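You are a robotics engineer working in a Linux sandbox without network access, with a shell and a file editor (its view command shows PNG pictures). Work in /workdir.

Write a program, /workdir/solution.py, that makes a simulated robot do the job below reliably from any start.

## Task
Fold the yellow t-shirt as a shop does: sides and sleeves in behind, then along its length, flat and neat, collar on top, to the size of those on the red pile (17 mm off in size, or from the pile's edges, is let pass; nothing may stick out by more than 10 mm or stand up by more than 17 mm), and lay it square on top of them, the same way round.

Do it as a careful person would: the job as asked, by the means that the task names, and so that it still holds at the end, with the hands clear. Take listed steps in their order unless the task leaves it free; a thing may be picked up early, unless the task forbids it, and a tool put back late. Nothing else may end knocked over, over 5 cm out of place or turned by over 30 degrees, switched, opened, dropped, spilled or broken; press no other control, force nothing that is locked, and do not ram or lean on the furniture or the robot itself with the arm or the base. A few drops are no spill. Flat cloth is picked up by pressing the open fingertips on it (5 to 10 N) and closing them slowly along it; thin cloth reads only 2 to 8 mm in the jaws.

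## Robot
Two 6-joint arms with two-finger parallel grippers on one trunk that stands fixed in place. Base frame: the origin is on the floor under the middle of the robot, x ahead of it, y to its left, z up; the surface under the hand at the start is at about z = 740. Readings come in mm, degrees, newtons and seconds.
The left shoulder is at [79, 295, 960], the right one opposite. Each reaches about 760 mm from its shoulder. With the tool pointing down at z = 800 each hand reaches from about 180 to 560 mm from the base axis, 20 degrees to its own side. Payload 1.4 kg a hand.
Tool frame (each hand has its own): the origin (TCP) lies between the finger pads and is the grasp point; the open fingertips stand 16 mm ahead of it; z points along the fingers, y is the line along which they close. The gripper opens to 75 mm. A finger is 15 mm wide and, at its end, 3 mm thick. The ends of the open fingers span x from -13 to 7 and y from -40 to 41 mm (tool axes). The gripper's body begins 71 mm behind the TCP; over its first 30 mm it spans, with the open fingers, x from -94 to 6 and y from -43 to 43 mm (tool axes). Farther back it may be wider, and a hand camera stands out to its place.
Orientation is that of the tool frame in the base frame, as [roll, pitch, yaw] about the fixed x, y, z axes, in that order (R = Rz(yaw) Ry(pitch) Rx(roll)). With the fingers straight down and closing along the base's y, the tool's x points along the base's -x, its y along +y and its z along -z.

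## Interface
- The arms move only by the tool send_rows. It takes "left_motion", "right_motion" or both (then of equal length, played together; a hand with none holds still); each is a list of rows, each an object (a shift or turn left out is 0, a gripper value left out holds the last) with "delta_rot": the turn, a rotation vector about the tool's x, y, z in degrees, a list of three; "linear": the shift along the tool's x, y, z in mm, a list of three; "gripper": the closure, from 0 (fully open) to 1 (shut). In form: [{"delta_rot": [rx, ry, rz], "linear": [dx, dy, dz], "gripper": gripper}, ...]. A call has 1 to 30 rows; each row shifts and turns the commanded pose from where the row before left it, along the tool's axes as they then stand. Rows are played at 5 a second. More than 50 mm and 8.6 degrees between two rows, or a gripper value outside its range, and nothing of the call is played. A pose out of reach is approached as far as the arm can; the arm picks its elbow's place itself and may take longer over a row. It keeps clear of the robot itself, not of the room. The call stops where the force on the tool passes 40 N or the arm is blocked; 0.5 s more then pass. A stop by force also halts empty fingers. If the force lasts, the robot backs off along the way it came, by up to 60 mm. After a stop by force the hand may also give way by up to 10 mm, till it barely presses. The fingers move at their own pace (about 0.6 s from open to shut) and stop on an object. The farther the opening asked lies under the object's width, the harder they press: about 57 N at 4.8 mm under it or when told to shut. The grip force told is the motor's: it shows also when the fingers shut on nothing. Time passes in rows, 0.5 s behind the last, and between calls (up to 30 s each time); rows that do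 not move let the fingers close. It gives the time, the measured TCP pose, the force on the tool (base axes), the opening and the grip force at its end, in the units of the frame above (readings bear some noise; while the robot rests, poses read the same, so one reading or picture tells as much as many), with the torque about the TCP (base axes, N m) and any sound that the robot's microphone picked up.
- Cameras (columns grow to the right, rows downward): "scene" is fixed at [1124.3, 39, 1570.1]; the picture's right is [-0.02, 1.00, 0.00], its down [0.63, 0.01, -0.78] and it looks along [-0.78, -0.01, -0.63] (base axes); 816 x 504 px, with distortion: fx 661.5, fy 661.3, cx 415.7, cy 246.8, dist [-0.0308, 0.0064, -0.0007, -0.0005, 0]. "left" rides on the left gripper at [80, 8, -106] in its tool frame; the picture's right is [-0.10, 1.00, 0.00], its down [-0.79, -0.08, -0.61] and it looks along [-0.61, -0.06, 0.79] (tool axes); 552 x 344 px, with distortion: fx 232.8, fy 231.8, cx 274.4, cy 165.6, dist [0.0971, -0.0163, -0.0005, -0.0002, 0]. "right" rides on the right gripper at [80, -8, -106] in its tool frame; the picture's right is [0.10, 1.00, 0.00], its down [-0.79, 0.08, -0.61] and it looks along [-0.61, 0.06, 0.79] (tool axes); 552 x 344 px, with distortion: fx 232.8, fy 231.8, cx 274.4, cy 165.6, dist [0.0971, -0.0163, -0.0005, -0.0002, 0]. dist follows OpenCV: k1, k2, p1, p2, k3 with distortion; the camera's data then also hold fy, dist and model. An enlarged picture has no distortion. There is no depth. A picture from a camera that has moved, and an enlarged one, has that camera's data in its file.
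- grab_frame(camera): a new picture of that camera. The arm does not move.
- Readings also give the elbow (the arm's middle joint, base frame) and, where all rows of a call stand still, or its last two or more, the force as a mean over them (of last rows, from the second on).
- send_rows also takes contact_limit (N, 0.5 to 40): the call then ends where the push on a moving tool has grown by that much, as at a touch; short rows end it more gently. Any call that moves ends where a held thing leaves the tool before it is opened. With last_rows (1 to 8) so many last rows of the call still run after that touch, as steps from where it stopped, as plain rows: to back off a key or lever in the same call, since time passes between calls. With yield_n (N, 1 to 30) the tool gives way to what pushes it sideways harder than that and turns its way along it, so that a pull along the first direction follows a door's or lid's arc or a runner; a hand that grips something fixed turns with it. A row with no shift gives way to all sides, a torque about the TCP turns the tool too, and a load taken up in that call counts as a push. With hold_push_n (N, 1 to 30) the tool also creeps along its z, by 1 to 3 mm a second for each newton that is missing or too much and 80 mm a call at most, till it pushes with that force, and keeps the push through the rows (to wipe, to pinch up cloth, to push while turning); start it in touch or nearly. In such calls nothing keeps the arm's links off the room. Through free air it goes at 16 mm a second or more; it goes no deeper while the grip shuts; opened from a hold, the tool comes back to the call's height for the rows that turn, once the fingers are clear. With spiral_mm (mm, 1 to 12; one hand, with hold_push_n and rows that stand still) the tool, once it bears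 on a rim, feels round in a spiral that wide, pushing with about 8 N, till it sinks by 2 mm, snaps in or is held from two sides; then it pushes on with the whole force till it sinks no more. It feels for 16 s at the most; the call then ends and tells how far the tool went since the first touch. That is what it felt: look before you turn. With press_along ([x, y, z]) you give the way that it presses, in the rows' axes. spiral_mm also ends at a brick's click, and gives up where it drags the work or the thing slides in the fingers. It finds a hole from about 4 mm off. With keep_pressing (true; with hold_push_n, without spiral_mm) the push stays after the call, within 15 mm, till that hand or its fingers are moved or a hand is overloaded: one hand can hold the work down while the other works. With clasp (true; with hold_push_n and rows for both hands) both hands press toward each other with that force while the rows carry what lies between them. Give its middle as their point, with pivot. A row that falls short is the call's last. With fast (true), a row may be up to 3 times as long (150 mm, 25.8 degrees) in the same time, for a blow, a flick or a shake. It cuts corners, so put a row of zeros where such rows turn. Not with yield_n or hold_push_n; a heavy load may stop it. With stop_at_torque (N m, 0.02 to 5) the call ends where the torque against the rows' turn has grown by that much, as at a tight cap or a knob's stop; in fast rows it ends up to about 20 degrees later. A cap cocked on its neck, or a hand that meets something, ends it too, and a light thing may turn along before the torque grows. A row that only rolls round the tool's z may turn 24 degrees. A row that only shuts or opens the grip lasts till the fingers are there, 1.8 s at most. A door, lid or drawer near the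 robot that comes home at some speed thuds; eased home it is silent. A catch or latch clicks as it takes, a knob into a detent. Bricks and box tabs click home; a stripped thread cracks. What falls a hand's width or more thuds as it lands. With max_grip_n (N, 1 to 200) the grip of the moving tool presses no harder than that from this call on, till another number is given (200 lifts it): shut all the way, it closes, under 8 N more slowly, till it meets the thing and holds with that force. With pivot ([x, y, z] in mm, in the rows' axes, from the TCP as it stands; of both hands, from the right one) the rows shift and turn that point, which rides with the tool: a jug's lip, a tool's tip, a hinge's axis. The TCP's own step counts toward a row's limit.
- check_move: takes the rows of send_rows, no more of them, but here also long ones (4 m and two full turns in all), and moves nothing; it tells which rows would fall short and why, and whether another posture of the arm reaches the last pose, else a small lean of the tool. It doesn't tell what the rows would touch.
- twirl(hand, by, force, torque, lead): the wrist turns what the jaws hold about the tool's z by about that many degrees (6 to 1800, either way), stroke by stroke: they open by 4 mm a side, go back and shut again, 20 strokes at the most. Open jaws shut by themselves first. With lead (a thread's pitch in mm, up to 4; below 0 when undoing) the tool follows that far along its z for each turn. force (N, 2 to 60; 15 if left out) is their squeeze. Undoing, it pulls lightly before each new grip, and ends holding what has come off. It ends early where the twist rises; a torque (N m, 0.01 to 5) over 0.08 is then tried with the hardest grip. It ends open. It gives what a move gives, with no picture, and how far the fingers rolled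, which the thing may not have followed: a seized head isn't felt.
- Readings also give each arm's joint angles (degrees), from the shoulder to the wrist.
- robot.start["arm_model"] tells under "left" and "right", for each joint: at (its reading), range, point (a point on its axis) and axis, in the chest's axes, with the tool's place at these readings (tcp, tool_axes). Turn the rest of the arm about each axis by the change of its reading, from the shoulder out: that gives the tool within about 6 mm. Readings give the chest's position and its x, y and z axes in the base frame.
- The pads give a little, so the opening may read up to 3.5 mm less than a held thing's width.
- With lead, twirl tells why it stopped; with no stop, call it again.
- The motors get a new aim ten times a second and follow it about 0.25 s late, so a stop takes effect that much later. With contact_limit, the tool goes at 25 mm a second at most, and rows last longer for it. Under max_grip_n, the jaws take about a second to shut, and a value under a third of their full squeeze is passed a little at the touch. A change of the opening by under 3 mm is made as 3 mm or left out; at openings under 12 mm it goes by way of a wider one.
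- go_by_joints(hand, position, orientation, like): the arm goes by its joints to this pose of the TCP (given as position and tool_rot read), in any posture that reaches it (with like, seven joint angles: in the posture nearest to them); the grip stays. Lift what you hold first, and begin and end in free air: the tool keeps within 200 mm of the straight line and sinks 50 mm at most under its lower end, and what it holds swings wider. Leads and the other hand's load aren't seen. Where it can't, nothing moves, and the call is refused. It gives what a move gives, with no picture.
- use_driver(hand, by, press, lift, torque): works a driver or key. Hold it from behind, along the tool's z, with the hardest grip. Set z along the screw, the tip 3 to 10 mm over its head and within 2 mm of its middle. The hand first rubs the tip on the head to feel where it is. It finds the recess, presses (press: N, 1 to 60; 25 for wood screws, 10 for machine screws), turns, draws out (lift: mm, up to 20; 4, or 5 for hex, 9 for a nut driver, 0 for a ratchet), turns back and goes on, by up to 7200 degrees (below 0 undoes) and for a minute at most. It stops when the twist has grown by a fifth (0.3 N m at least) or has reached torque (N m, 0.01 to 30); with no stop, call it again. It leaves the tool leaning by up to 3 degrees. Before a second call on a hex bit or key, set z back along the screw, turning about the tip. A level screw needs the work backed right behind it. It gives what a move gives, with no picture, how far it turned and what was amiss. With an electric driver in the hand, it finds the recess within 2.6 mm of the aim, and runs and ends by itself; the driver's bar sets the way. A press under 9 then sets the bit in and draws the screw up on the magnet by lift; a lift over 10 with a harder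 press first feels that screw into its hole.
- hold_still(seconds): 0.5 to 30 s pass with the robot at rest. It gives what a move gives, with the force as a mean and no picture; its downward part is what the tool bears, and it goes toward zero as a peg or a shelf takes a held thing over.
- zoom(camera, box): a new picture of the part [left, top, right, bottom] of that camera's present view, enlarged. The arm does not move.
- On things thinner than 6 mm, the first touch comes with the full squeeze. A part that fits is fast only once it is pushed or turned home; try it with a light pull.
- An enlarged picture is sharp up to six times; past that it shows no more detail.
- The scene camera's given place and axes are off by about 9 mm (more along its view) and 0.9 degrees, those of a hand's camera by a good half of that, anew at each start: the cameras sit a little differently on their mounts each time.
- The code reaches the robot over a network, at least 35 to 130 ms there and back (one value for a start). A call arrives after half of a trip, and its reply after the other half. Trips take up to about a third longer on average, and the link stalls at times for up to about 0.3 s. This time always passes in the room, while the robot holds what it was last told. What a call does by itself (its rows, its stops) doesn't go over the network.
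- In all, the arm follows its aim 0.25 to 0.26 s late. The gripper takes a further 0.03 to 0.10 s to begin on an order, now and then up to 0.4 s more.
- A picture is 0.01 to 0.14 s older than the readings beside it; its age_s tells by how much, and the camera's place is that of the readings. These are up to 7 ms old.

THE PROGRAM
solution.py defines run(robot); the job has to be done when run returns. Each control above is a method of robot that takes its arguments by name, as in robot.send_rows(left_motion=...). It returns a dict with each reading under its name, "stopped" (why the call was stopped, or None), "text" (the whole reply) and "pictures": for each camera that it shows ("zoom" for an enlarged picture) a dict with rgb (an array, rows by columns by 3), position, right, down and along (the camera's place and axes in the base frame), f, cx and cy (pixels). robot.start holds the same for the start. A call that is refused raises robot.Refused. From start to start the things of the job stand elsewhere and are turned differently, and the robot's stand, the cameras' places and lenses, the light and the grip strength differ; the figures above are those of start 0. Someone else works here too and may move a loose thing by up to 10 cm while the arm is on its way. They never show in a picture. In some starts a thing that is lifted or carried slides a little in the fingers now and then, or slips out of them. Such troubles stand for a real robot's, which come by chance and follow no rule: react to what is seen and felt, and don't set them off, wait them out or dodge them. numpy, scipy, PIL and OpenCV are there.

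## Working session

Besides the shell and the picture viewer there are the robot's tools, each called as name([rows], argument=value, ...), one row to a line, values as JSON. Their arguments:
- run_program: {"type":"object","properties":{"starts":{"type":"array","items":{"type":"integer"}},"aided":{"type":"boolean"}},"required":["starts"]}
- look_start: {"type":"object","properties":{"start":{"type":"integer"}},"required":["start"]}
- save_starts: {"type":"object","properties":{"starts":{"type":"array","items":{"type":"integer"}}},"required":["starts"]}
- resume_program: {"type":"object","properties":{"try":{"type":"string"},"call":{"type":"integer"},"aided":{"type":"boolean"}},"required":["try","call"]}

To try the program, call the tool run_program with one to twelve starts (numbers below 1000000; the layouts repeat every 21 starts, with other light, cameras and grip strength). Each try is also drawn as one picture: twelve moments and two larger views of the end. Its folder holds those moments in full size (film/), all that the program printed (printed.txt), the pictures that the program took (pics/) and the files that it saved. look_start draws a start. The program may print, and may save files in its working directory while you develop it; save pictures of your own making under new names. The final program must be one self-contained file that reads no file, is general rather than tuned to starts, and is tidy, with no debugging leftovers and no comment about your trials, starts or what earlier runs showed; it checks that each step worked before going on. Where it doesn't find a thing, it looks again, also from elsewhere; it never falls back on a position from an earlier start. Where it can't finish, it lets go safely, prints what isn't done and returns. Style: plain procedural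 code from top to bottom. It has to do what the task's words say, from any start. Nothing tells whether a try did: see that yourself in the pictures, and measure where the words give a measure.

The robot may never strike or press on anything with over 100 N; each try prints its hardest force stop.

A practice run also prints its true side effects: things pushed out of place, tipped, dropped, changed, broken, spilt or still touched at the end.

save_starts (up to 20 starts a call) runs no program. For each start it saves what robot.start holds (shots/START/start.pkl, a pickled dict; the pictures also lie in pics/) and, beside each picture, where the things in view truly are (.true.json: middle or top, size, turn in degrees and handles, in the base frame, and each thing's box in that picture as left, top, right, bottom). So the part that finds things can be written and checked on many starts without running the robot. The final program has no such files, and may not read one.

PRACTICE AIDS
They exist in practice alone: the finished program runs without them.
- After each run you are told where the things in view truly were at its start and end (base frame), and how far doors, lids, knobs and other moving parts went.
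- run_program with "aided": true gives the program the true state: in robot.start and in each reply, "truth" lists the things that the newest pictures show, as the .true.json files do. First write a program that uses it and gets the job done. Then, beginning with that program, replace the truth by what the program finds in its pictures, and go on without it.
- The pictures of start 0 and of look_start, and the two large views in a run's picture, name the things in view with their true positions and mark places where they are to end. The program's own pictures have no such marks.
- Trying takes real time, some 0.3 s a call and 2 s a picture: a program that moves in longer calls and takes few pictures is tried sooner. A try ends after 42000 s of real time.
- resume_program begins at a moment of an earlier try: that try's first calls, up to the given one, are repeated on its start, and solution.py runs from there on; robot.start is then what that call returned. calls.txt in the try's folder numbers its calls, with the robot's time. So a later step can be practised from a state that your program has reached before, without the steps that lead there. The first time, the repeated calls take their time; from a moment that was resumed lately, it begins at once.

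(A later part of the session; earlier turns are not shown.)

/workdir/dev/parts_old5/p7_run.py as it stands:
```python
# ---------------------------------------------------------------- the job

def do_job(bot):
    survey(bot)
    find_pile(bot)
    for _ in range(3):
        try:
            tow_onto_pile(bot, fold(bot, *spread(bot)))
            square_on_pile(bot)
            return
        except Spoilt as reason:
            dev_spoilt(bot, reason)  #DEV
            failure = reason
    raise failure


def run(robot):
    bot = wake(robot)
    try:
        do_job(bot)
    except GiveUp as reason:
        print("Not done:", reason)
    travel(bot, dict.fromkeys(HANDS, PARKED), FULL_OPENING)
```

```bash
cd /workdir/dev; cat parts/p5_fold.py parts/p6_pile.py parts/p7_run.py
```

```text
# ---------------------------------------------------------------- folding

SIDE_GRIPS = np.array([[-140.0, 190], [-420, 145]])       # about where a sleeve and the hem are pinched
SIDE_SLACK = np.array([48.0, 32])                        # so much of the flap goes into its bend, there
SHOULDER_GRIPS = mirrored([SHIRT_LENGTH / 2 - 32, 78])   # from the middle of the strip


def arc(start, end, level, last_height):
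    """A flat arc that turns a flap over without pulling at the cloth that lies."""
    share = np.linspace(0, 1, 9)
    heights = last_height * share + (10 + 0.3 * length(end - start)) * np.sin(np.pi * share)
    return at_height(start + (end - start) * (1 - np.cos(np.pi * share[:, None])) / 2, level + heights)


def plan_pull(bot, pose, grips, ends, last_height, combs):
    """The move that pinches at two grips and turns the cloth over to these ends, all in the frame of a pose.

    Each of `combs` tells how far the opened fingers go on and up, to lay the flap's edge flat.
    """
    starts, ends = to_table(pose, grips), to_table(pose, ends)
    way = unit((ends - starts).mean(0))
    tracks = [arc(start, end, bot.table_z, last_height) for start, end in zip(starts, ends)]
    move = easiest(plan_move(bot, dict(zip(hands, tracks)), dict.fromkeys(hands, bearing(way)), np.zeros(len(tracks[0])), (30, 25),
                             {hand: np.r_[on * way, up] for hand, (on, up) in zip(hands, combs)}) for hands in (HANDS, HANDS[::-1]))
    move.follows = np.eye(2) - 2 * np.outer(way, way)
    return move


def pull_cost(bot, poses, grips, ends):
    """Roughly how hard that move is at each of many poses."""
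    way = unit(np.mean(ends - grips, 0))
    costs = []
    for hands in (HANDS, HANDS[::-1]):
        places = dict(zip(hands, np.moveaxis(placed(poses, ends + 20 * way), 1, 0)))
        costs.append(pinching_cost(bot, hands, poses, grips, bearing(way))
                     + ease(pair_room(bot, places), *(laying_room(bot, hand, places[hand]) for hand in hands)))
    return np.min(costs, 0)


def side_cost(bot, poses, side):
    ends = SIDE_GRIPS * [1, -1] + np.outer(bot.pile.size[1] + SIDE_SLACK - 15, [0, 1])
    return pull_cost(bot, poses, SIDE_GRIPS * [1, side], ends * [1, side])


def collar_ends(bot, grips, strip_length):
    """Where grips at the shoulders of the strip, given from its middle, go when it is folded along its length."""
    return grips * [-1, 1] + [strip_length - 2 * (bot.pile.size[0] - 3), 0]


def pack_after(bot, strips):
    """The poses of the pack that strips with their middles at these poses give."""
    return moved(strips, SHIRT_LENGTH / 2 - 1.5 * bot.pile.size[0] - 5, 0, 180)


def pack_price(bot, packs):
    """What it adds to the work that the pack lies at these poses; it can be slid, and turned a little, at a price."""
    aside = from_table(bot.pile.pose, packs[:, :2])[:, 1]
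    sliding = 1.5 + (wrap(packs[:, 2] - bot.pile.pose[2]) / 25) ** 2 + np.maximum(210 - np.abs(aside), 0) / 30
    return ease(lying_room(bot, placed(packs, corners_of(bot.pile.size)))) + np.minimum(0.4 * tow_cost(bot, packs), sliding)


def length_cost(bot, strips):
    """Roughly how hard it is to fold strips at these poses along their length and to bring the pack to the pile."""
    return pull_cost(bot, strips, SHOULDER_GRIPS, collar_ends(bot, SHOULDER_GRIPS, SHIRT_LENGTH)) + pack_price(bot, pack_after(bot, strips))


def strip_price(bot, poses):
    """What it adds to the work that the shirt lies at these poses when its sides are in; it can be slid, at a price."""
    return np.minimum(0.3 * length_cost(bot, moved(poses, -SHIRT_LENGTH / 2)), 2 + np.abs(wrap(poses[:, 2] - bot.pile.pose[2] - 180)) / 120)


def folding_cost(bot, poses):
    """How hard it is to fold a shirt that lies flat at these poses."""
    sides = [side_cost(bot, poses, side) for side in (1, -1)]
    return np.minimum(*sides) + 0.6 * np.minimum(np.maximum(*sides), 4) + strip_price(bot, poses)


def folded_edge(bot, shirt, pose, side):
    """The straight edge on one side of a shirt, as the pose of its point beside the collar."""
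    x, y = from_table(pose, shirt.outline).T
    on_edge = (side * y > 20) & (x > 25 - SHIRT_LENGTH) & (x < -45)
    if on_edge.sum() > 40:
        slope, offset = np.polyfit(x[on_edge], y[on_edge], 1)
        dev_say("edge", side, "at collar %.0f hem %.0f" % (side * offset, side * (offset - 430 * slope)), "rough %.1f" % np.abs(y[on_edge] - slope * x[on_edge] - offset).max())  #DEV
        if np.std(y[on_edge] - slope * x[on_edge]) < 8 and abs(slope) < 0.1 and abs(side * (offset - 100 * slope) - bot.pile.size[1] / 2) < 25:
            return moved(pose, 0, offset, np.degrees(np.arctan(slope)))
    raise Spoilt("a side is not folded in straight")


def edge_beyond(bot, views, line, side):
    """By some views, how far an edge of the cloth that faces to one side lies beyond a line: at the hem and at the collar."""
    grid = np.moveaxis(np.mgrid[15 - SHIRT_LENGTH:-40:8, -45:75], 0, -1)
    places = at_height(to_table(line, grid * [1, side]), bot.table_z + 7).astype(np.float32)
    points = []
    for view in views:
        bare, yellow, _ = np.moveaxis(seen_at(bot, view, view.masks, places) > 127, -1, 0)
        points.append(grid[:, :-14][yellow[:, :-14] & ~yellow[:, 1:-13] & bare[:, 6:-8] & bare[:, 14:]])
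    x, y = np.vstack(points).T
    dev_edge(bot, side, x, y)  #DEV
    if len(x) < 8:
        return None
    return least_squares(lambda ends: np.r_[(np.interp(x, [-SHIRT_LENGTH, 0], ends) - y) / 5, np.diff(ends) / 15],
                         [np.median(y)] * 2, loss="cauchy").x


def onto_line(bot, marks, line, side, other_edge):
    """The shifts of the hands, still holding a side's flap, that roll its fold onto a line."""
    views = [snap(bot, hand) for hand in marks]
    beyond = edge_beyond(bot, views, line, side)
    if beyond is None:
        return {hand: mark - tip_now(bot, hand) - np.r_[12 * side * heading(line[2] + 90), 0] for hand, mark in marks.items()}
    opposite = None if other_edge is None else edge_beyond(bot, views, other_edge, -side)
    dev_say("   beyond", beyond, "opposite", opposite)  #DEV
    beyond = beyond + (0 if opposite is None else np.clip(opposite.mean(), -20, 20))
    pulls = {hand: 2 * np.interp(from_table(line, mark[:2])[0], [-SHIRT_LENGTH, 0], beyond) for hand, mark in marks.items()}
    return {hand: np.r_[-side * np.clip(pull, -20, 40) * heading(line[2] + 90), 0] for hand, pull in pulls.items()}


def find_unfolded(bot, pose, folded_side):
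    """Look at a shirt that should lie flat near a pose, but for one folded side (0 for none)."""
    shirt = find_shirt(bot, to_table(pose, SHIRT_CORNERS), 5)
    pose = flat_pose(shirt, pose, RIM_Y * folded_side < 55, 13)
    if pose is None:
        raise Spoilt("the shirt no longer lies flat")
    return shirt, pose


def find_strip(bot, pose):
    """Look at the shirt, which should lie near a pose with both sides in; gives it with the pose of its middle and its size."""
    wanted = np.array([SHIRT_LENGTH, bot.pile.size[1]])
    strip = find_shirt(bot, to_table(pose, corners_of(wanted + 40)), 7)
    pose, size = measure_folded(strip, pose[2])
    dev_folded(bot, strip, pose, size)  #DEV
    if (np.abs(size - wanted) > [45, 22]).any():
        raise Spoilt("the sides are not folded in to the pile's width")
    return strip, pose, size


def try_move(bot, shirt, pose, cost_at, plan_at):
    """Do the move that `plan_at` plans, or else slide the shirt to where it is easier.

    Tells whether the move was done (None after a slide), and gives the pose at which the shirt is to be looked for.
    """
    move = plan_at(pose)
    dev_say("try at", pose, "strain %.1f" % move.strain, "rough %.1f" % cost_at(pose[None])[0])  #DEV
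    if move.strain > EASY or cost_at(pose[None])[0] > EASY + 5:
        goal = make_way(bot, shirt, pose, cost_at, plan_at, move.strain)
        if goal is not None:
            return None, goal
        if move.strain > 5 * EASY:
            raise Spoilt("the shirt is not folded: the arms can't reach round it")
    return carry_out(bot, move), pose


def fold_side(bot, shirt, pose, side, folded_side):
    """Fold one side in with its sleeve; gives the pose at which the shirt then lies."""
    misses, width = 0, bot.pile.size[1]
    for _ in range(8):
        other_edge = folded_edge(bot, shirt, pose, folded_side) if folded_side else None
        line = moved(other_edge, 0, side * width, side * 0.7) if folded_side else moved(pose, 0, side * width / 2)
        grips = grips_near(shirt, pose, np.array([sleeve_tip(shirt, pose, side), HEM_CORNER * [1, side]]), 13 + 3 * misses)
        ends = from_table(pose, to_table(line, from_table(line, to_table(pose, grips)) * [1, -1] + np.outer(SIDE_SLACK, [0, side])))

        def cost_at(poses):
            return pull_cost(bot, poses, grips, ends) + (strip_price(bot, poses) if folded_side else 0.4 * np.minimum(side_cost(bot, poses, -side), 4))

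        def plan_at(pose):
            move = plan_pull(bot, pose, grips, ends, 22, [(25, 8), (25, -3)])
            move.kind, move.opening = "side", 26 + 5 * misses
            move.trim = lambda bot, marks: onto_line(bot, marks, line, side, other_edge)
            dev_line(line, side)  #DEV
            return move

        done, pose = try_move(bot, shirt, pose, cost_at, plan_at)
        if done:
            return pose
        misses += done is not None
        shirt, pose = find_unfolded(bot, pose, folded_side)
    raise Spoilt("a side is not folded in")


def fold_length(bot, pose):
    """Fold the collar end of the long strip, whose middle is near this pose, over its hem; gives the pose of the pack."""
    misses = 0
    for _ in range(8):
        strip, pose, size = find_strip(bot, pose)
        grips = grips_near(strip, pose, mirrored(size / 2 - [12, 0]), 15 + 3 * misses)

        def plan_at(pose):
            move = plan_pull(bot, pose, grips, collar_ends(bot, grips, size[0]), 28, [(28, -6)] * 2)
            move.kind, move.opening, move.trim = "length", 32 + 4 * misses, onto_marks
            move.strain += 0.7 * pack_price(bot, pack_after(bot, pose[None]))[0]
            return move

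        done, pose = try_move(bot, strip, pose, lambda poses: length_cost(bot, poses), plan_at)
        if done:
            return pack_after(bot, pose)
        misses += done is not None
    raise Spoilt("the shirt is not folded along its length")


def fold(bot, shirt, pose):
    """Fold a shirt that lies flat and face down; gives the pose of the pack, which has the collar on top."""
    first = min((1, -1), key=lambda side: side_cost(bot, pose[None], side)[0])
    pose = fold_side(bot, shirt, pose, first, 0)
    shirt, pose = find_unfolded(bot, pose, first)
    pose = fold_side(bot, shirt, pose, -first, first)
    return fold_length(bot, moved(pose, -SHIRT_LENGTH / 2))
# ---------------------------------------------------------------- onto the pile

HIGHEST = PILE_HEIGHT / 2 + 17                           # above the pile, for any part of the pack
BITE = 9.0                                               # a pinch so near the pack's edge takes all its layers
# Places on the pack's rim by which it can be nudged, in halves of its size.
NUDGE_GRIPS = np.array([[-1, y] for y in (-0.75, -0.4, 0, 0.4, 0.75)] + [[x, y] for x in (-0.5, -0.1, 0.35) for y in (-1, 1)])


def find_pack(bot, pose, level):
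    """Look at the folded shirt, which should lie on a level near a pose; gives it with its pose and its size."""
    seen = find_shirt(bot, to_table(pose, corners_of(bot.pile.size + 40)), level + 12 - bot.table_z)
    pack = whole_thickness(bot, seen, 1, level)
    pose, size = measure_folded(pack, pose[2])
    dev_folded(bot, pack, pose, size)  #DEV
    if (size - bot.pile.size > [30, 30]).any() or (size - bot.pile.size < [-45, -22]).any():
        raise Spoilt("the shirt is not folded to the pile's size")
    return pack, pose, size


def tow_grips(bot, poses):
    """Where packs at these poses have to be pinched, in their own frame, so that they follow straight to the pile."""
    ahead, aside = from_table(bot.pile.pose, poses[:, :2]).T
    return np.c_[-12 - 70 * ahead / np.maximum(np.abs(aside), 1), -np.sign(aside) * (bot.pile.size[1] / 2 - BITE)]


def tow_cost(bot, poses):
    """Roughly how hard it is to draw packs at these poses onto the pile. They should lie beside it, a little ahead."""
    grips = tow_grips(bot, poses)
    starts, ends = moved(poses, grips[:, :1], grips[:, 1:])[:, :2], to_table(bot.pile.pose, grips)
    reach = np.min([ease(pinching_room(bot, hand, starts, poses[:, 2] + 90) + 15, 735 - length(ends - bot.arms[hand].root[:2]))
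                    for hand in HANDS], 0)
    gap = np.abs(from_table(bot.pile.pose, poses[:, :2])[:, 1]) - bot.pile.size[1]
    return reach + ((grips[:, 0] + 45) / 25) ** 2 + ((gap - 55) / 50) ** 2 + (wrap(poses[:, 2] - bot.pile.pose[2]) / 5) ** 2


def plan_tow(bot, pose, grip):
    """The move by which a hand draws the pack up onto the pile, with the pinched side lifted clear of the pile's edge.

    The pack creeps toward its collar on the way, which is allowed for.
    """
    start, end = to_table(pose, grip), to_table(bot.pile.pose, grip - [9, 0])
    total = max(length(end - start), 170)
    gone = np.r_[0, 0, np.linspace(15, total - 50, 6), total - np.array([31, 19, 7, 0])]
    heights = np.r_[-PILE_HEIGHT, -17, np.interp(gone[2:-4], [15, 55, 110, total - 50], [12, 42, 72, 85]), 81, 64, 42, 14]
    track = at_height(start + np.outer(gone / total, end - start), bot.pile.top + heights)
    turns = wrap(bot.pile.pose[2] - pose[2]) * gone / total
    move = easiest(plan_move(bot, {hand: track}, {hand: pose[2] + 90}, turns, (12, 8)) for hand in HANDS)
    move.kind, move.opening, move.follows, move.trim = "tow", 50.0, np.eye(2), onto_marks
    move.strain += 0.7 * tow_cost(bot, pose[None])[0]
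    return move


def tow_onto_pile(bot, pose):
    """Bring the pack, which lies near this pose, beside the pile and then onto it."""
    find_pile(bot)
    misses = 0
    for _ in range(8):
        pack, pose, size = find_pack(bot, pose, bot.table_z)
        pose = moved(pose, max(bot.pile.size[0] - size[0], 0) / 2)       # a collar that is turned up falls back on the way

        def plan_at(at):
            return plan_tow(bot, at, grips_near(pack, pose, tow_grips(bot, at[None]) * [1, 1.3], BITE + 2 * misses)[0])

        done, goal = try_move(bot, pack, pose, lambda poses: tow_cost(bot, poses), plan_at)
        if done:
            return
        misses, pose = misses + (done is not None), goal
    raise Spoilt("the folded shirt is not on the pile")


def plan_nudge(bot, pack, pose, size):
    """The short pull at its rim that brings the pack most nearly square on the pile; None if none helps.

    Drawn at a grip, the pack turns as a trailer does.
    """
    corners = corners_of(size)
    wanted = from_table(pose, to_table(bot.pile.pose, corners)) - corners
    pulls = np.mgrid[-70:71:2, -70:71:2].reshape(2, -1).T.astype(float)
    options = []
    for grip, place in zip(grips_near(pack, pose, size / 2 * NUDGE_GRIPS, BITE), NUDGE_GRIPS):
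        turns = (grip[0] * pulls[:, 1] - grip[1] * pulls[:, 0]) / (85 ** 2 + length(grip) ** 2)
        left = wanted - pulls[:, None] - turns[:, None, None] * ((corners - grip)[:, ::-1] * [-1, 1])
        errors = np.sqrt((left ** 2).sum(-1).mean(1)) + 1000 * (unit(pulls) @ unit(grip) < 0.2)
        options.append((errors.min(), grip, pulls[errors.argmin()], 0 if place[0] == -1 else 90))
    for error, grip, pull, across in sorted(options, key=lambda option: option[0]):
        if error < 0.8 * np.sqrt((wanted ** 2).sum(1).mean()) and off_pile(bot, to_table(pose, grip)) < -8:
            start, end = to_table(pose, [grip, grip + pull])
            move = plan_draw(bot, [start], [end], bot.pile.top, pose[2] + across, wrap(bot.pile.pose[2] - pose[2]))
            move.kind, move.opening, move.trim = "nudge", 46.0, onto_marks
            dev_say("nudge", grip, pull, "left %.1f" % error, "strain %.1f" % move.strain)  #DEV
            if move.strain < 2 * EASY:
                return move


def heights_of(bot, pack, pose):
    """Points of the pack on the pile with their heights above it: where the pattern of the cloth agrees between the views."""
    def blur(layers, width):
        return ndimage.gaussian_filter(layers, (0, width, width)[-layers.ndim:])

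    grid = to_table(pose, np.moveaxis(np.mgrid[-130:131:2, -110:111:2], 0, -1))
    lights = [np.log(view.rgb[..., :2].mean(-1, dtype=np.float32) + 4) for view in pack.views]
    levels, agreement = np.arange(0, 71, 2.0), []
    for z in levels:
        points = at_height(grid, bot.pile.top + z).astype(np.float32)
        seen = np.array([seen_at(bot, view, view.masks, points)[..., 1] > 127 for view in pack.views], np.float32)
        light = seen * [seen_at(bot, view, light, points) for view, light in zip(pack.views, lights)]
        pattern = seen * (blur(light, 0.7) / (blur(seen, 0.7) + 1e-6) - blur(light, 3) / (blur(seen, 3) + 1e-6))
        pattern /= np.sqrt(blur(pattern ** 2, 5) + 1e-5)
        agreement.append(blur(pattern.sum(0) ** 2 - (pattern ** 2).sum(0), 5) / (blur(seen.sum(0) ** 2 - seen.sum(0), 5) + 0.5))
    sure = (np.max(agreement, 0) > 0.3) & (map_value(pack.distance, grid) < -8)
    heights = levels[np.argmax(agreement, 0)]
    patches, _ = ndimage.label(sure & (ndimage.morphological_gradient(heights, 3) < 9))
    kept = (patches > 0) & (np.bincount(patches.ravel())[patches] > 400)
    return at_height(grid[kept], heights[kept])


def pat(bot, place, jaws):
    """Press the half-open fingertips on a place of the pack."""
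    track = at_height(np.array([place, place]), bot.pile.top + np.array([4, 9]))
    move = easiest(plan_move(bot, {hand: track}, {hand: jaws}, np.zeros(2), (25, 30)) for hand in HANDS)
    ways = move.strain < 2 * EASY and come_down(bot, move.paths, (45, 12), 40)
    dev_say("PAT", from_table(bot.pile.pose, place), "strain %.1f" % move.strain)  #DEV
    if ways:
        (hand, path), = move.paths.items()
        play(bot, {hand: ways[hand] + [path[0]] + [pushing(bot.arms[hand], path[0], [0, 0, -force]) for force in (3, 6, 6)]}, speed=200)
        regain_aim(bot)
        play(bot, backed_off(bot, {hand: joints_now(bot, hand)}, (1, 40, 110)), speed=np.array([200, 200, 400]))


def pat_down(bot, pose, points):
    """Pat the highest few of these points of the pack, where they stand up. Tells whether any did."""
    points = points[points[:, 2] > HIGHEST - 6] if len(points) else points
    for count in range(3):
        if not len(points):
            return count > 0
        peak = points[points[:, 2] >= points[:, 2].max() - 2][:, :2]
        peak = peak[length(peak - peak.mean(0)).argmin()]
        x, y = np.clip(from_table(bot.pile.pose, peak), 20 - bot.pile.size / 2, bot.pile.size / 2 - 20)
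        jaws = 90 * (np.abs(x) - np.abs(y) > 19)
        x, y = np.clip([x, y], 20 + 15 * np.abs(heading(jaws)) - bot.pile.size / 2, bot.pile.size / 2 - 20 - 15 * np.abs(heading(jaws)))
        pat(bot, to_table(bot.pile.pose, [x, y]), pose[2] + jaws)
        points = points[length(points[:, :2] - peak) > 50]
    return True


def faults_of(bot, pack, pose, size, points):
    """What is amiss with the pack on the pile, of which these points of its top are known."""
    corners = from_table(bot.pile.pose, to_table(pose, corners_of(size)))
    red = map_points(np.argwhere(colour_map(bot, pack.views, 2, bot.pile.top - 10) & (pack.distance > 30)))
    checks = {"it is not of the pile's size": np.abs(size - bot.pile.size).max() > 15,
              "it is not square on the pile": np.abs(corners - corners_of(bot.pile.size)).max() > 16 or len(red) > 300,
              "cloth sticks out": off_box(from_table(pose, pack.outline), -size / 2, size / 2).max() > 10,
              "cloth stands up": (points[:, 2] > HIGHEST + 4).sum() > 20,
              "the collar is not on top": not shows_front(bot, pack, moved(pose, size[0] / 2 - 4), bot.pile.top + 15)}
    dev_verdict(bot, pack, pose, size, points, corners, red)  #DEV
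    return [fault for fault, found in checks.items() if found]


def tidy_on_pile(bot):
    """Nudge the pack till it lies square on the pile, and pat it flat; gives what is then still amiss."""
    nudges = pats = 0
    while True:
        pack, pose, size = find_pack(bot, bot.pile.pose, bot.pile.top)
        off = np.abs(from_table(bot.pile.pose, to_table(pose, corners_of(size))) - corners_of(size)).max()
        dev_say("ON PILE", from_table(bot.pile.pose, pose[:2]), "turn %.1f" % wrap(pose[2] - bot.pile.pose[2]), "size", size, "off %.1f" % off)  #DEV
        move = off > 9 + nudges and nudges < 5 and plan_nudge(bot, pack, pose, size)
        if move:
            carry_out(bot, move)
            nudges += 1
            continue
        points = heights_of(bot, pack, pose)
        dev_heights(bot, pose, points)  #DEV
        if pats == 2 or not pat_down(bot, pose, points):
            return faults_of(bot, pack, pose, size, points)
        pats += 1
# ---------------------------------------------------------------- the job

def do_job(bot):
    """Spread, fold and stack the shirt, afresh while it doesn't come out well and there is time; gives what is amiss at the end."""
    survey(bot)
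    find_pile(bot)
    while True:
        try:
            tow_onto_pile(bot, fold(bot, *spread(bot)))
            faults = tidy_on_pile(bot)
        except Spoilt as reason:
            faults = [str(reason)]
        dev_spoilt(bot, faults)  #DEV
        if not faults or bot.reply["time_s"] > PATIENCE - 400:
            return faults


def run(robot):
    bot = wake(robot)
    try:
        faults = do_job(bot)
    except (GiveUp, robot.Refused) as reason:
        faults = [str(reason)]
        if any(holding(bot, hand) for hand in HANDS):
            let_go(bot, {hand: [] for hand in HANDS})
    print("Not done: " + "; ".join(faults) if faults else "The shirt is folded and lies on the pile.")
    travel(bot, dict.fromkeys(HANDS, PARKED), FULL_OPENING)
```

```bash
cd /workdir/dev; cat parts/p2z_shape.py; cat dbg.py; cat rec.py; cat ed1.py
```

```text
# ---------------------------------------------------------------- the shirt's shape

PILE_HEIGHT = 42.0
# One half of the flat shirt's outline in its own frame: x toward the collar, from the collar's top.
SHIRT_LENGTH, HALF_WIDTH = 430.0, 155.0
HALF_SHIRT = np.array([[-16.0, 0], [-12, 30], [0, 53], [-38, 134], [-72, 190], [-109, 243], [-189, 201], [-173, 157],
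                       [-SHIRT_LENGTH, HALF_WIDTH], [-SHIRT_LENGTH, 0]])
CUFF, HEM_CORNER = HALF_SHIRT[5:7].mean(0), HALF_SHIRT[8]
SHIRT_CORNERS = np.vstack([HALF_SHIRT, HALF_SHIRT[-2::-1] * [1, -1]])
SHIRT_RIM = np.vstack([between(a, b, length(b - a) / 7) for a, b in zip(SHIRT_CORNERS, SHIRT_CORNERS[1:])])
RIM_X, RIM_Y = SHIRT_RIM.T
LYING_RIM = np.vstack([mirrored(point) for point in (*HALF_SHIRT[[2, 3, 5, 8]], (-230, 205), (-330, HALF_WIDTH), (-SHIRT_LENGTH, 50))])
TOP_RIM = RIM_X > -200
YOKE_RIM = RIM_X > -50
HEM_RIM = RIM_X < -270
BODY_RIM = (RIM_X < -235) | (RIM_X > -22)
CUFF_RIM = (SHIRT_RIM @ [-0.47, 0.88] > 238) & TOP_RIM


def outward(outline, reach):
    """Bearings of a counter-clockwise outline's outer side."""
    return bearing(np.roll(outline, -reach, 0) - np.roll(outline, reach, 0)) - 90


def rim_gaps(shirt, pose):
    """For each point of the flat shirt's rim: how far outside the cloth it lies, and how well on the outline (0 to 1)."""
    places = to_table(pose, SHIRT_RIM)
    nearest = cKDTree(shirt.outline).query(places)[1]
    skew = wrap(outward(shirt.outline, 3)[nearest] - outward(SHIRT_RIM, 2) - pose[2])
    gaps = map_value(shirt.distance, places)
    return gaps, np.exp(-(gaps / 9) ** 2 - (skew / 30) ** 2)


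def settle_pose(shirt, pose, points):
    return least_squares(lambda p: map_value(shirt.distance, to_table(p, points)), pose, loss="cauchy", f_scale=4,
                         x_scale=[1, 1, 0.3], max_nfev=25).x


def match_rim(shirt, part, angles=np.arange(0, 360, 3.0)):
    """The pose in which a part of the flat shirt's rim lies best on the outline, and the share of it that does."""
    outline, bearings = shirt.outline[::2], outward(shirt.outline, 3)[::2]
    points, middle = SHIRT_RIM[part], SHIRT_RIM[part].mean(0)
    corner = outline.mean(0) - 600
    peaks = []
    for angle in angles:
        seen, model = np.nonzero(np.abs(wrap(bearings[:, None] - outward(SHIRT_RIM, 2)[part] - angle)) < 20)
        middles = outline[seen] - to_table(np.array([0, 0, angle]), points[model] - middle)
        votes = np.bincount(np.clip((middles - corner) / 6, 0, 199).astype(int) @ [200, 1], minlength=40000)
        votes = cv2.GaussianBlur(votes.reshape(200, 200).astype(np.float32), (0, 0), 1.1)
        place = corner + 6 * (np.array(np.unravel_index(votes.argmax(), votes.shape)) + 0.5)
        peaks.append((votes.max(), moved(np.r_[place, angle], *-middle)))
    heights = np.array([height for height, _ in peaks])
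    summits = np.flatnonzero(heights == ndimage.maximum_filter1d(heights, 7, mode="wrap"))
    poses = [settle_pose(shirt, peaks[i][1], points) for i in summits[np.argsort(-heights[summits])[:5]]]
    shares = [rim_gaps(shirt, pose)[1][part].mean() for pose in poses]
    return poses[np.argmax(shares)], max(shares)


def covered(shirt, pose, low, high):
    """The share of a box, given in the frame of a pose, that is cloth."""
    points = np.mgrid[low[0]:high[0]:10, low[1]:high[1]:10].reshape(2, -1).T
    return (map_value(shirt.distance, to_table(pose, points)) < 0).mean()


def find_neck(shirt):
    """The stretch of the outline that is most like a notch between two sloping shoulders: its misfit and the shirt's pose by it."""
    steps = np.arange(-28, 29)
    stretches = shirt.outline[(np.arange(len(shirt.outline))[:, None] + steps) % len(shirt.outline)]
    found = []
    for half in range(10, 16):
        right, left = stretches[:, 28 - half], stretches[:, 28 + half]
        across, width = unit(left - right), length(left - right)[:, None] / 2
        x, y = (((stretches - (left + right)[:, None] / 2) * axis[:, None]).sum(-1) for axis in (across[:, ::-1] * [1, -1], across))
        shapes = np.stack([(np.abs(steps) < half) * (1 - (y / width) ** 2), (steps < -half) * (-y - width), (steps > half) * (y - width)], -1)
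        sizes = np.clip(-(shapes * x[..., None]).sum(1) / ((shapes ** 2).sum(1) + 1e-9), [9, 0.3, 0.3], [24, 1, 1])
        misses = (x + (shapes * sizes[:, None]).sum(-1)) * np.where(np.abs(steps) <= half + 2, 1, 0.35)
        misfit = np.sqrt((misses ** 2).mean(1)) + np.abs(width[:, 0] - 50) / 25
        best = misfit.argmin()
        found.append((misfit[best], np.r_[(left[best] + right[best]) / 2, bearing(across[best]) - 90]))
    return min(found, key=lambda neck: neck[0])


def find_yoke(shirt, expected):
    """The shirt's pose by its neck and shoulders, or None; less is asked of them near a place where they are expected."""
    misfit, pose = find_neck(shirt)
    dev_say("neck? %.2f" % misfit, pose)  #DEV
    if misfit > (2.6 if expected is not None and length(pose[:2] - expected) < 90 else 1.65):
        pose, share = max((match_rim(shirt, TOP_RIM & (side * RIM_Y > -90)) for side in (1, -1)), key=lambda match: match[1])
        dev_say("one side? %.2f" % share, pose)  #DEV
        if share < 0.66:
            return None
    return pose if covered(shirt, pose, (-130, -90), (-45, 90)) > 0.85 else None


def find_hem(shirt):
    """The shirt's pose by its hem with both sides, or else with one; None if the outline shows neither."""
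    pose, share = match_rim(shirt, HEM_RIM)
    dev_say("hem? %.2f" % share, pose)  #DEV
    if share > 0.7:
        return pose
    pose, share = max((match_rim(shirt, (RIM_X < -425) | ((RIM_X < -300) & (side * RIM_Y > 0))) for side in (1, -1)),
                      key=lambda match: match[1])
    dev_say("hem, one side? %.2f" % share, pose)  #DEV
    return pose if share > 0.83 else None


def cloth_around(shirt, radius):
    """For each point of the outline, the share of a disk round it that is cloth: a quarter at a square corner."""
    counts = cKDTree(shirt.points).query_ball_point(shirt.outline, radius, return_length=True)
    return counts * CELL ** 2 / (np.pi * radius ** 2)


def tip_near(shirt, place, reach):
    """The sharpest point of the outline near a place on it."""
    distance = length(shirt.outline - place)
    return shirt.outline[np.argmin(np.where(distance < reach, cloth_around(shirt, 40), 1) + 0.001 * distance)]


def grip_at_tip(shirt, tip):
    """Where to pinch a tip of the outline, and the bearing along which the jaws should close."""
    inward = unit(shirt.points[length(shirt.points - tip) < 40].mean(0) - tip)
    return tip + 18 * inward, bearing(inward)


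def grips_near(shirt, pose, points, inset):
    """The points nearest to the given ones that lie so far inside the cloth, all in the frame of a pose."""
    inside = from_table(pose, shirt.points[map_value(shirt.distance, shirt.points) < -inset])
    return inside[cKDTree(inside).query(points)[1]]


def measure_folded(shape, angle):
    """A folded shirt with its collar toward about this bearing: the pose of its middle, and its length and width."""
    pose = np.r_[shape.points.mean(0), angle]
    for _ in range(4):
        x, y = from_table(pose, shape.outline).T
        facing = wrap(outward(shape.outline, 4) - pose[2])
        along = (x > x.min() + 25) & (x < x.max() - 45)
        left, right = along & (np.abs(facing - 90) < 40), along & (np.abs(facing + 90) < 40)
        bottom = (np.abs(facing) > 140) & (x < x.min() + 45)
        if min(left.sum(), right.sum(), bottom.sum()) < 5:
            raise Spoilt("the folded shirt has no clear edges")
        slopes = [np.polyfit(x[side], y[side], 1)[0] for side in (left, right)]
        low, high = np.array([np.median(x[bottom]), np.median(y[right])]), np.array([x.max(), np.median(y[left])])
        pose = moved(pose, *(low + high) / 2, np.degrees(np.arctan(np.mean(slopes))))
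    return pose, high - low


def whole_thickness(bot, seen, colour, level):
    """The shape of a folded shirt that lies on a level, with all that its views show at any height of it."""
    shape = shape_of(np.any([colour_map(bot, seen.views, colour, level + z) for z in (1, 12, 23)], 0))
    shape.views = [view for view in seen.views if view.camera in HANDS]
    return shape


def seams_ahead(bot, pile, pose):
    """How much of dark seams, as at a neckline, the top of the pile shows in the front half of a pose."""
    grid = at_height(to_table(pose, np.moveaxis(np.mgrid[5:80, -65:66], 0, -1)), bot.table_z + PILE_HEIGHT).astype(np.float32)
    seams = [0.0]
    for view in pile.views:
        red = cv2.erode(seen_at(bot, view, view.masks, grid)[..., 2], disk(12)) > 127
        level = cv2.GaussianBlur(np.log(seen_at(bot, view, view.rgb, grid).sum(-1, dtype=np.float32) + 4), (0, 0), 2)
        seams += list(cv2.morphologyEx(level, cv2.MORPH_BLACKHAT, disk(10))[red])
    return np.mean(np.square(seams))


def find_pile(bot):
    """Find the top shirt of the red pile: its pose, with x toward its collar, and its size."""
    near = bot.pile and to_table(bot.pile.pose, corners_of(bot.pile.size + 40))
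    pile = whole_thickness(bot, find_patch(bot, 2, bot.table_z + 33, near, "red pile"), 2, bot.table_z + PILE_HEIGHT / 2)
    centre, size, angle = cv2.minAreaRect(pile.outline.astype(np.float32))
    angle = max(angle + 90 * (size[1] > size[0]) + np.array([0, 180]), key=lambda angle: seams_ahead(bot, pile, np.r_[centre, angle]))
    pose, size = measure_folded(pile, wrap(angle))
    bot.pile = SimpleNamespace(pose=pose, size=size, top=bot.table_z + PILE_HEIGHT)
    dev_pile(bot)  #DEV


def find_shirt(bot, near=None, height=3):
    shirt = find_patch(bot, 1, bot.table_z + height, near, "yellow shirt")
    dev_look(bot, shirt, height)  #DEV
    return shirt


def close_up(bot, grid):
    """The brightness of a grid of points in space, from an enlarged picture by the hand that sees them best."""
    samples = grid[::14, ::15].reshape(-1, 3)
    postures = {hand: np.vstack([joints_now(bot, hand), bot.lookouts[hand]]) for hand in HANDS}
    quality = {hand: sight_quality(bot, hand, postures[hand], samples).min(1) + 0.15 * (np.arange(len(postures[hand])) == 0)
               for hand in HANDS}
    hand = max(HANDS, key=lambda hand: quality[hand].max())
    if quality[hand].argmax() > 0:
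        travel(bot, {hand: postures[hand][quality[hand].argmax()]})
        regain_aim(bot)
    view = snap(bot, hand)
    settle_view(bot, view)
    place, axes = camera_pose(bot, view)
    pixels = pixels_of(view.lens, (samples - place) @ axes)
    box = np.clip(np.r_[pixels.min(0) - 4, pixels.max(0) + 4], [0, 0, 20, 20], [531, 323, 551, 343])
    picture = bot.robot.zoom(camera=hand, box=box.astype(int).tolist())["pictures"]["zoom"]
    pixels = pixels_of({key: picture[key] for key in ("f", "cx", "cy")}, (grid - place) @ axes @ view.told[1].T @ told_pose(picture)[1])
    light = cv2.GaussianBlur(picture["rgb"][..., :2].mean(-1, dtype=np.float32), (0, 0), 0.8)
    return cv2.remap(light, pixels.astype(np.float32), None, cv2.INTER_LINEAR, borderMode=cv2.BORDER_REPLICATE)


def shows_front(bot, shirt, pose, level):
    """Whether the front of the shirt is on top: its deep neckline shows as two dark arcs well inside the outline."""
    grid = to_table(pose, np.moveaxis(np.mgrid[25:-116:-1, -90:91], 0, -1))
    picture = close_up(bot, at_height(grid, level))
    light = np.log(cv2.GaussianBlur(picture, (0, 0), 0.8) + 4)
    seams = np.minimum(cv2.morphologyEx(light, cv2.MORPH_BLACKHAT, disk(4)), 0.15) * (map_value(shirt.distance, grid) < -19)
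    depth, bend, middle, y = np.meshgrid(np.arange(45, 90.0), np.arange(0.008, 0.02, 0.002), np.arange(-15, 16, 3), np.arange(-30, 31, 2))
    arcs = [ndimage.map_coordinates(seams, [25 + depth - inner - tighter * bend * y ** 2, 90 + middle + y], order=1).mean(-1)
            for inner, tighter in ((0, 1), (13, 1.25))]
    dev_face(bot, pose, picture, np.minimum(*arcs).max())  #DEV
    return np.minimum(*arcs).max() > 0.042
"""Development helpers: top-down pictures and replay of logged runs."""
import sys; sys.path.insert(0,'/workdir/dev')
from lib import *
from rec import *
from sheet import sheet
np.set_printoptions(precision=1,suppress=True,linewidth=220)
def top_grid(centre,size,res):
    g=np.mgrid[size/2:-size/2:-res,size/2:-size/2:-res]
    return np.moveaxis(g,0,-1)+centre
def top_px(p,centre,size,res): return np.round(((size/2-(np.asarray(p)[...,:2]-centre))/res)[...,::-1]).astype(np.int32)
def top_view(bot,views,centre,size=800,res=1.5,z=None):
    P=at_height(top_grid(centre,size,res),z or bot.table_z+4).astype('f4'); acc=0; W=1e-12
    for v in views:
        C,A=camera_pose(bot,v); d=P-C
        ok=np.ones(v.rgb.shape[:2],'u1')
        if v.camera in HANDS and 'dist' in v.lens: ok[gripper_mask(v.camera)]=0
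        ok=np.pad(ok[1:-1,1:-1],1); known=cv2.morphologyEx(v.masks.max(2),cv2.MORPH_CLOSE,disk(4))>0
        w=np.minimum(cv2.distanceTransform(ok*known,cv2.DIST_L2,3)/10,1)**3+1e-6*ok
        w=seen_at(bot,v,w.astype('f4'),P)*(-d[...,2]/length(d))**16
        im=v.rgb.astype('f4')*np.exp([bot.casts[v.camera][0],0,bot.casts[v.camera][1]]).astype('f4')
        g=v.masks[...,0]>0
        if g.sum()>500: im*=160/np.median(im[...,1][g])
        acc=acc+seen_at(bot,v,im,P)*w[...,None]; W=W+w
    return np.clip(acc/W[...,None],0,255).astype('u1')
def things(robot,name): return [t for t in robot.truth if name in t['name']]
class Replay:
    """Answers calls from a log, in order."""
    Refused=RuntimeError
    def __init__(s,run):
        s.L=[e for e in load('/workdir/runs/'+run) if not e[1].startswith('note')]; s.i=0; s.start=s._get()
    def _get(s):
        d=dict(s.L[s.i][3]); s.i+=1; d['pictures']={c:dec(p) for c,p in d['pictures'].items()}
        if d.get('truth'): s.truth=d['truth']
        return d
    def note(s,*a,**k): pass
    def __getattr__(s,name):
        def call(**k):
            assert s.L[s.i][1]==name,(s.i,s.L[s.i][1],name)
            return s._get()
        return call
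def slim(bot):
    return {k:v for k,v in vars(bot).items() if k in('errors','arms','scene_errors','table','table_z','pile','mounts','casts','fingertips')}|{'lenses':{h:{k:v for k,v in l.items() if k!='rgb'} for h,l in bot.lenses.items()}}
def pack(views): return [{k:(cv2.imencode('.png',x,[cv2.IMWRITE_PNG_COMPRESSION,1])[1] if k=='rgb' else x) for k,x in vars(v).items() if k!='masks'} for v in views]
def unpack(k):
    bot=SimpleNamespace(**k['bot']); views=[]
    for d in k['views']:
        v=SimpleNamespace(**d); v.rgb=cv2.imdecode(v.rgb,1); v.masks=colour_masks(v.rgb,bot.casts[v.camera]); views.append(v)
    return bot,views
def notes(run,name): return [(e[0],e[2]) for e in load('/workdir/runs/'+run) if e[1]=='note:'+name]
def start_no():
    import os; return int(os.getcwd().split('start')[-1].split('_')[0])
def keep(robot,bot,name,shirt,**k):
    robot.note('look',what=name,bot=slim(bot),views=[{a:b for a,b in vars(v).items() if a not in('masks','rgb')} for v in shirt.views],outline=shirt.outline,truth=robot.truth,**k)
    y=things(robot,'yellow')
    print('LOOK',name,'area',len(shirt.points)*4,y[0] if y else None,flush=True)
def looks(run):
    """(name,bot,views,note) for each kept look; pictures are matched by camera place."""
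    L=load('/workdir/runs/'+run); pics={}; out=[]
    for n,name,k,d in L:
        for c,p in d.get('pictures',{}).items(): pics[c,tuple(np.array(p['position'],float))]=p
        if name=='note:look':
            bot=SimpleNamespace(**k['bot']); views=[]
            for x in k['views']:
                v=SimpleNamespace(**x); v.rgb=dec(pics.get((v.camera,tuple(v.told[0]))))['rgb']; v.masks=colour_masks(v.rgb,bot.casts[v.camera]); views.append(v)
            out.append((k['what'],bot,views,dict(k,n=n)))
    return out
def resumed(robot,run,what):
    """The bot as it was kept in an earlier run, with a known aim."""
    k=[e[2] for e in load('/workdir/runs/'+run) if e[1]=='note:look' and (e[2]['what']==what or e[0]==what)][-1]
    bot=SimpleNamespace(**k['bot'],robot=robot,reply=robot.start,views=[None]*50,aim_lost=set(HANDS),lookouts={h:lookouts(h) for h in HANDS})
    if 'left_position' not in bot.reply: bot.reply=robot.hold_still(seconds=0.5)
    robot.start=dict(robot.start,pictures=robot.grab_frame(camera='scene')['pictures'])
    bot.aim={h:read_joints(bot.reply,h) for h in HANDS}; regain_aim(bot)
    return bot,k
def variant():
    import os
    for i in range(100):
        try: os.mkdir(f'/tmp/variant/{i}'); return i
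        except FileExistsError: pass
def guarded(f):
    def run(robot):
        import traceback
        try: f(Rec(robot))
        except Exception: traceback.print_exc(file=sys.stdout)
        print('cpu',time.process_time(),time.strftime('%H:%M:%S')); print(' '*3000)
    return run
def close_up(bot,hand,tag=''):
    bot.robot.grab_frame(camera=hand)
def peek(bot,point,half=110,camera='scene',tag=''):
    """A zoomed picture round a point."""
    v=SimpleNamespace(camera=camera,nudge=np.zeros(3))
    if camera=='scene':
        if not hasattr(bot,'scene_pic'): bot.scene_pic=bot.robot.grab_frame(camera='scene')['pictures']['scene']
        v.told=told_pose(bot.scene_pic); lens=bot.scene_pic; W,H=816,504
    else:
        v.q=read_joints(bot.reply,camera); v.torques=weight_torques(AS_TOLD[camera],v.q); lens=bot.lenses[camera]; W,H=552,344
    C,A=camera_pose(bot,v); p=np.r_[point[:2],point[2] if len(point)>2 else bot.table_z+15]
    c=pixels_of(lens,(p-C)@A); r=lens['f']*half/length(p-C)*np.array([1,H/W]); c=np.clip(c,r,[W,H]-r)
    try: bot.robot.zoom(camera=camera,box=np.clip(np.r_[c-r,c+r],0,[W,H,W,H]).astype(int).tolist()); bot.robot.note('peek',tag=tag)
    except Exception as e: print('peek',e)
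def look(bot,name,near,height=3,**k):
    s=find_shirt(bot,near,height); keep(bot.robot,bot,name,s,**k); return s
"""Development wrapper: logs calls and keeps pictures with the readings beside them."""
import time, pickle, cv2, numpy as np, os
class Rec:
    def __init__(s,robot,verbose=True):
        s._r=robot; s.start=robot.start; s.Refused=robot.Refused; s.n=0; s.t0=time.time(); s.last=robot.start; s.verbose=verbose
        s.truth=robot.start.get('truth')
        s.part=0; s.f=open('log.pkl','wb'); s._keep('start',{},robot.start)
        print('wall start',time.strftime('%H:%M:%S'))
    def _keep(s,name,k,r):
        d={a:b for a,b in r.items() if a!='pictures'}
        d['pictures']={c:dict(p,rgb=cv2.imencode('.jpg',p['rgb'],[cv2.IMWRITE_JPEG_QUALITY,92,cv2.IMWRITE_JPEG_SAMPLING_FACTOR,cv2.IMWRITE_JPEG_SAMPLING_FACTOR_444])[1]) for c,p in r.get('pictures',{}).items()}
        if s.f.tell()>20e6: s.part+=1; s.f=open(f'log{s.part}.pkl','wb')
        pickle.dump((s.n,name,k,d),s.f); s.f.flush()
    def note(s,name,**k):
        pickle.dump((s.n,'note:'+name,k,{}),s.f); s.f.flush()
    def __getattr__(s,name):
        def call(**k):
            t=time.time(); s.n+=1
            r=getattr(s._r,name)(**k)
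            s._keep(name,k,r)
            if r.get('truth'): s.truth=r['truth']
            if 'time_s' in r:
                s.last=r
                if s.verbose:
                    ex=[f'{a}: {b}' for a,b in r.items() if 'reach' in a or 'sound' in a or 'heard' in a]
                    print(f"  #{s.n} {name} t={r['time_s']} real={time.time()-t:.0f}/{time.time()-s.t0:.0f}",*[f"{h[0].upper()} {r[h+'_position']} F{r[h+'_force']} w{r[h+'_gripper_width']}" for h in('left','right')],r['stopped'] or '',*ex,flush=True)
            return r
        return call
def load(path):
    out=[]
    for part in ['']+list(range(1,20)):
        if not os.path.exists(f'{path}/log{part}.pkl'): break
        with open(f'{path}/log{part}.pkl','rb') as f:
            while True:
                try: e=pickle.load(f)
                except Exception: break
                out.append(e)
    return out
def dec(p): return dict(p,rgb=cv2.imdecode(p['rgb'],1)) if p['rgb'].ndim<3 else p
import re
def sub(f,a,b,n=1):
    p=f'/workdir/dev/parts/{f}.py'; s=open(p).read(); assert s.count(a)>=1 and (n==0 or s.count(a)==n),(f,a,s.count(a)); open(p,'w').write(s.replace(a,b))
def between_(f,a,b,new):
    p=f'/workdir/dev/parts/{f}.py'; s=open(p).read(); i=s.index(a); j=s.index(b,i) if b else len(s); open(p,'w').write(s[:i]+new+s[j:])
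```

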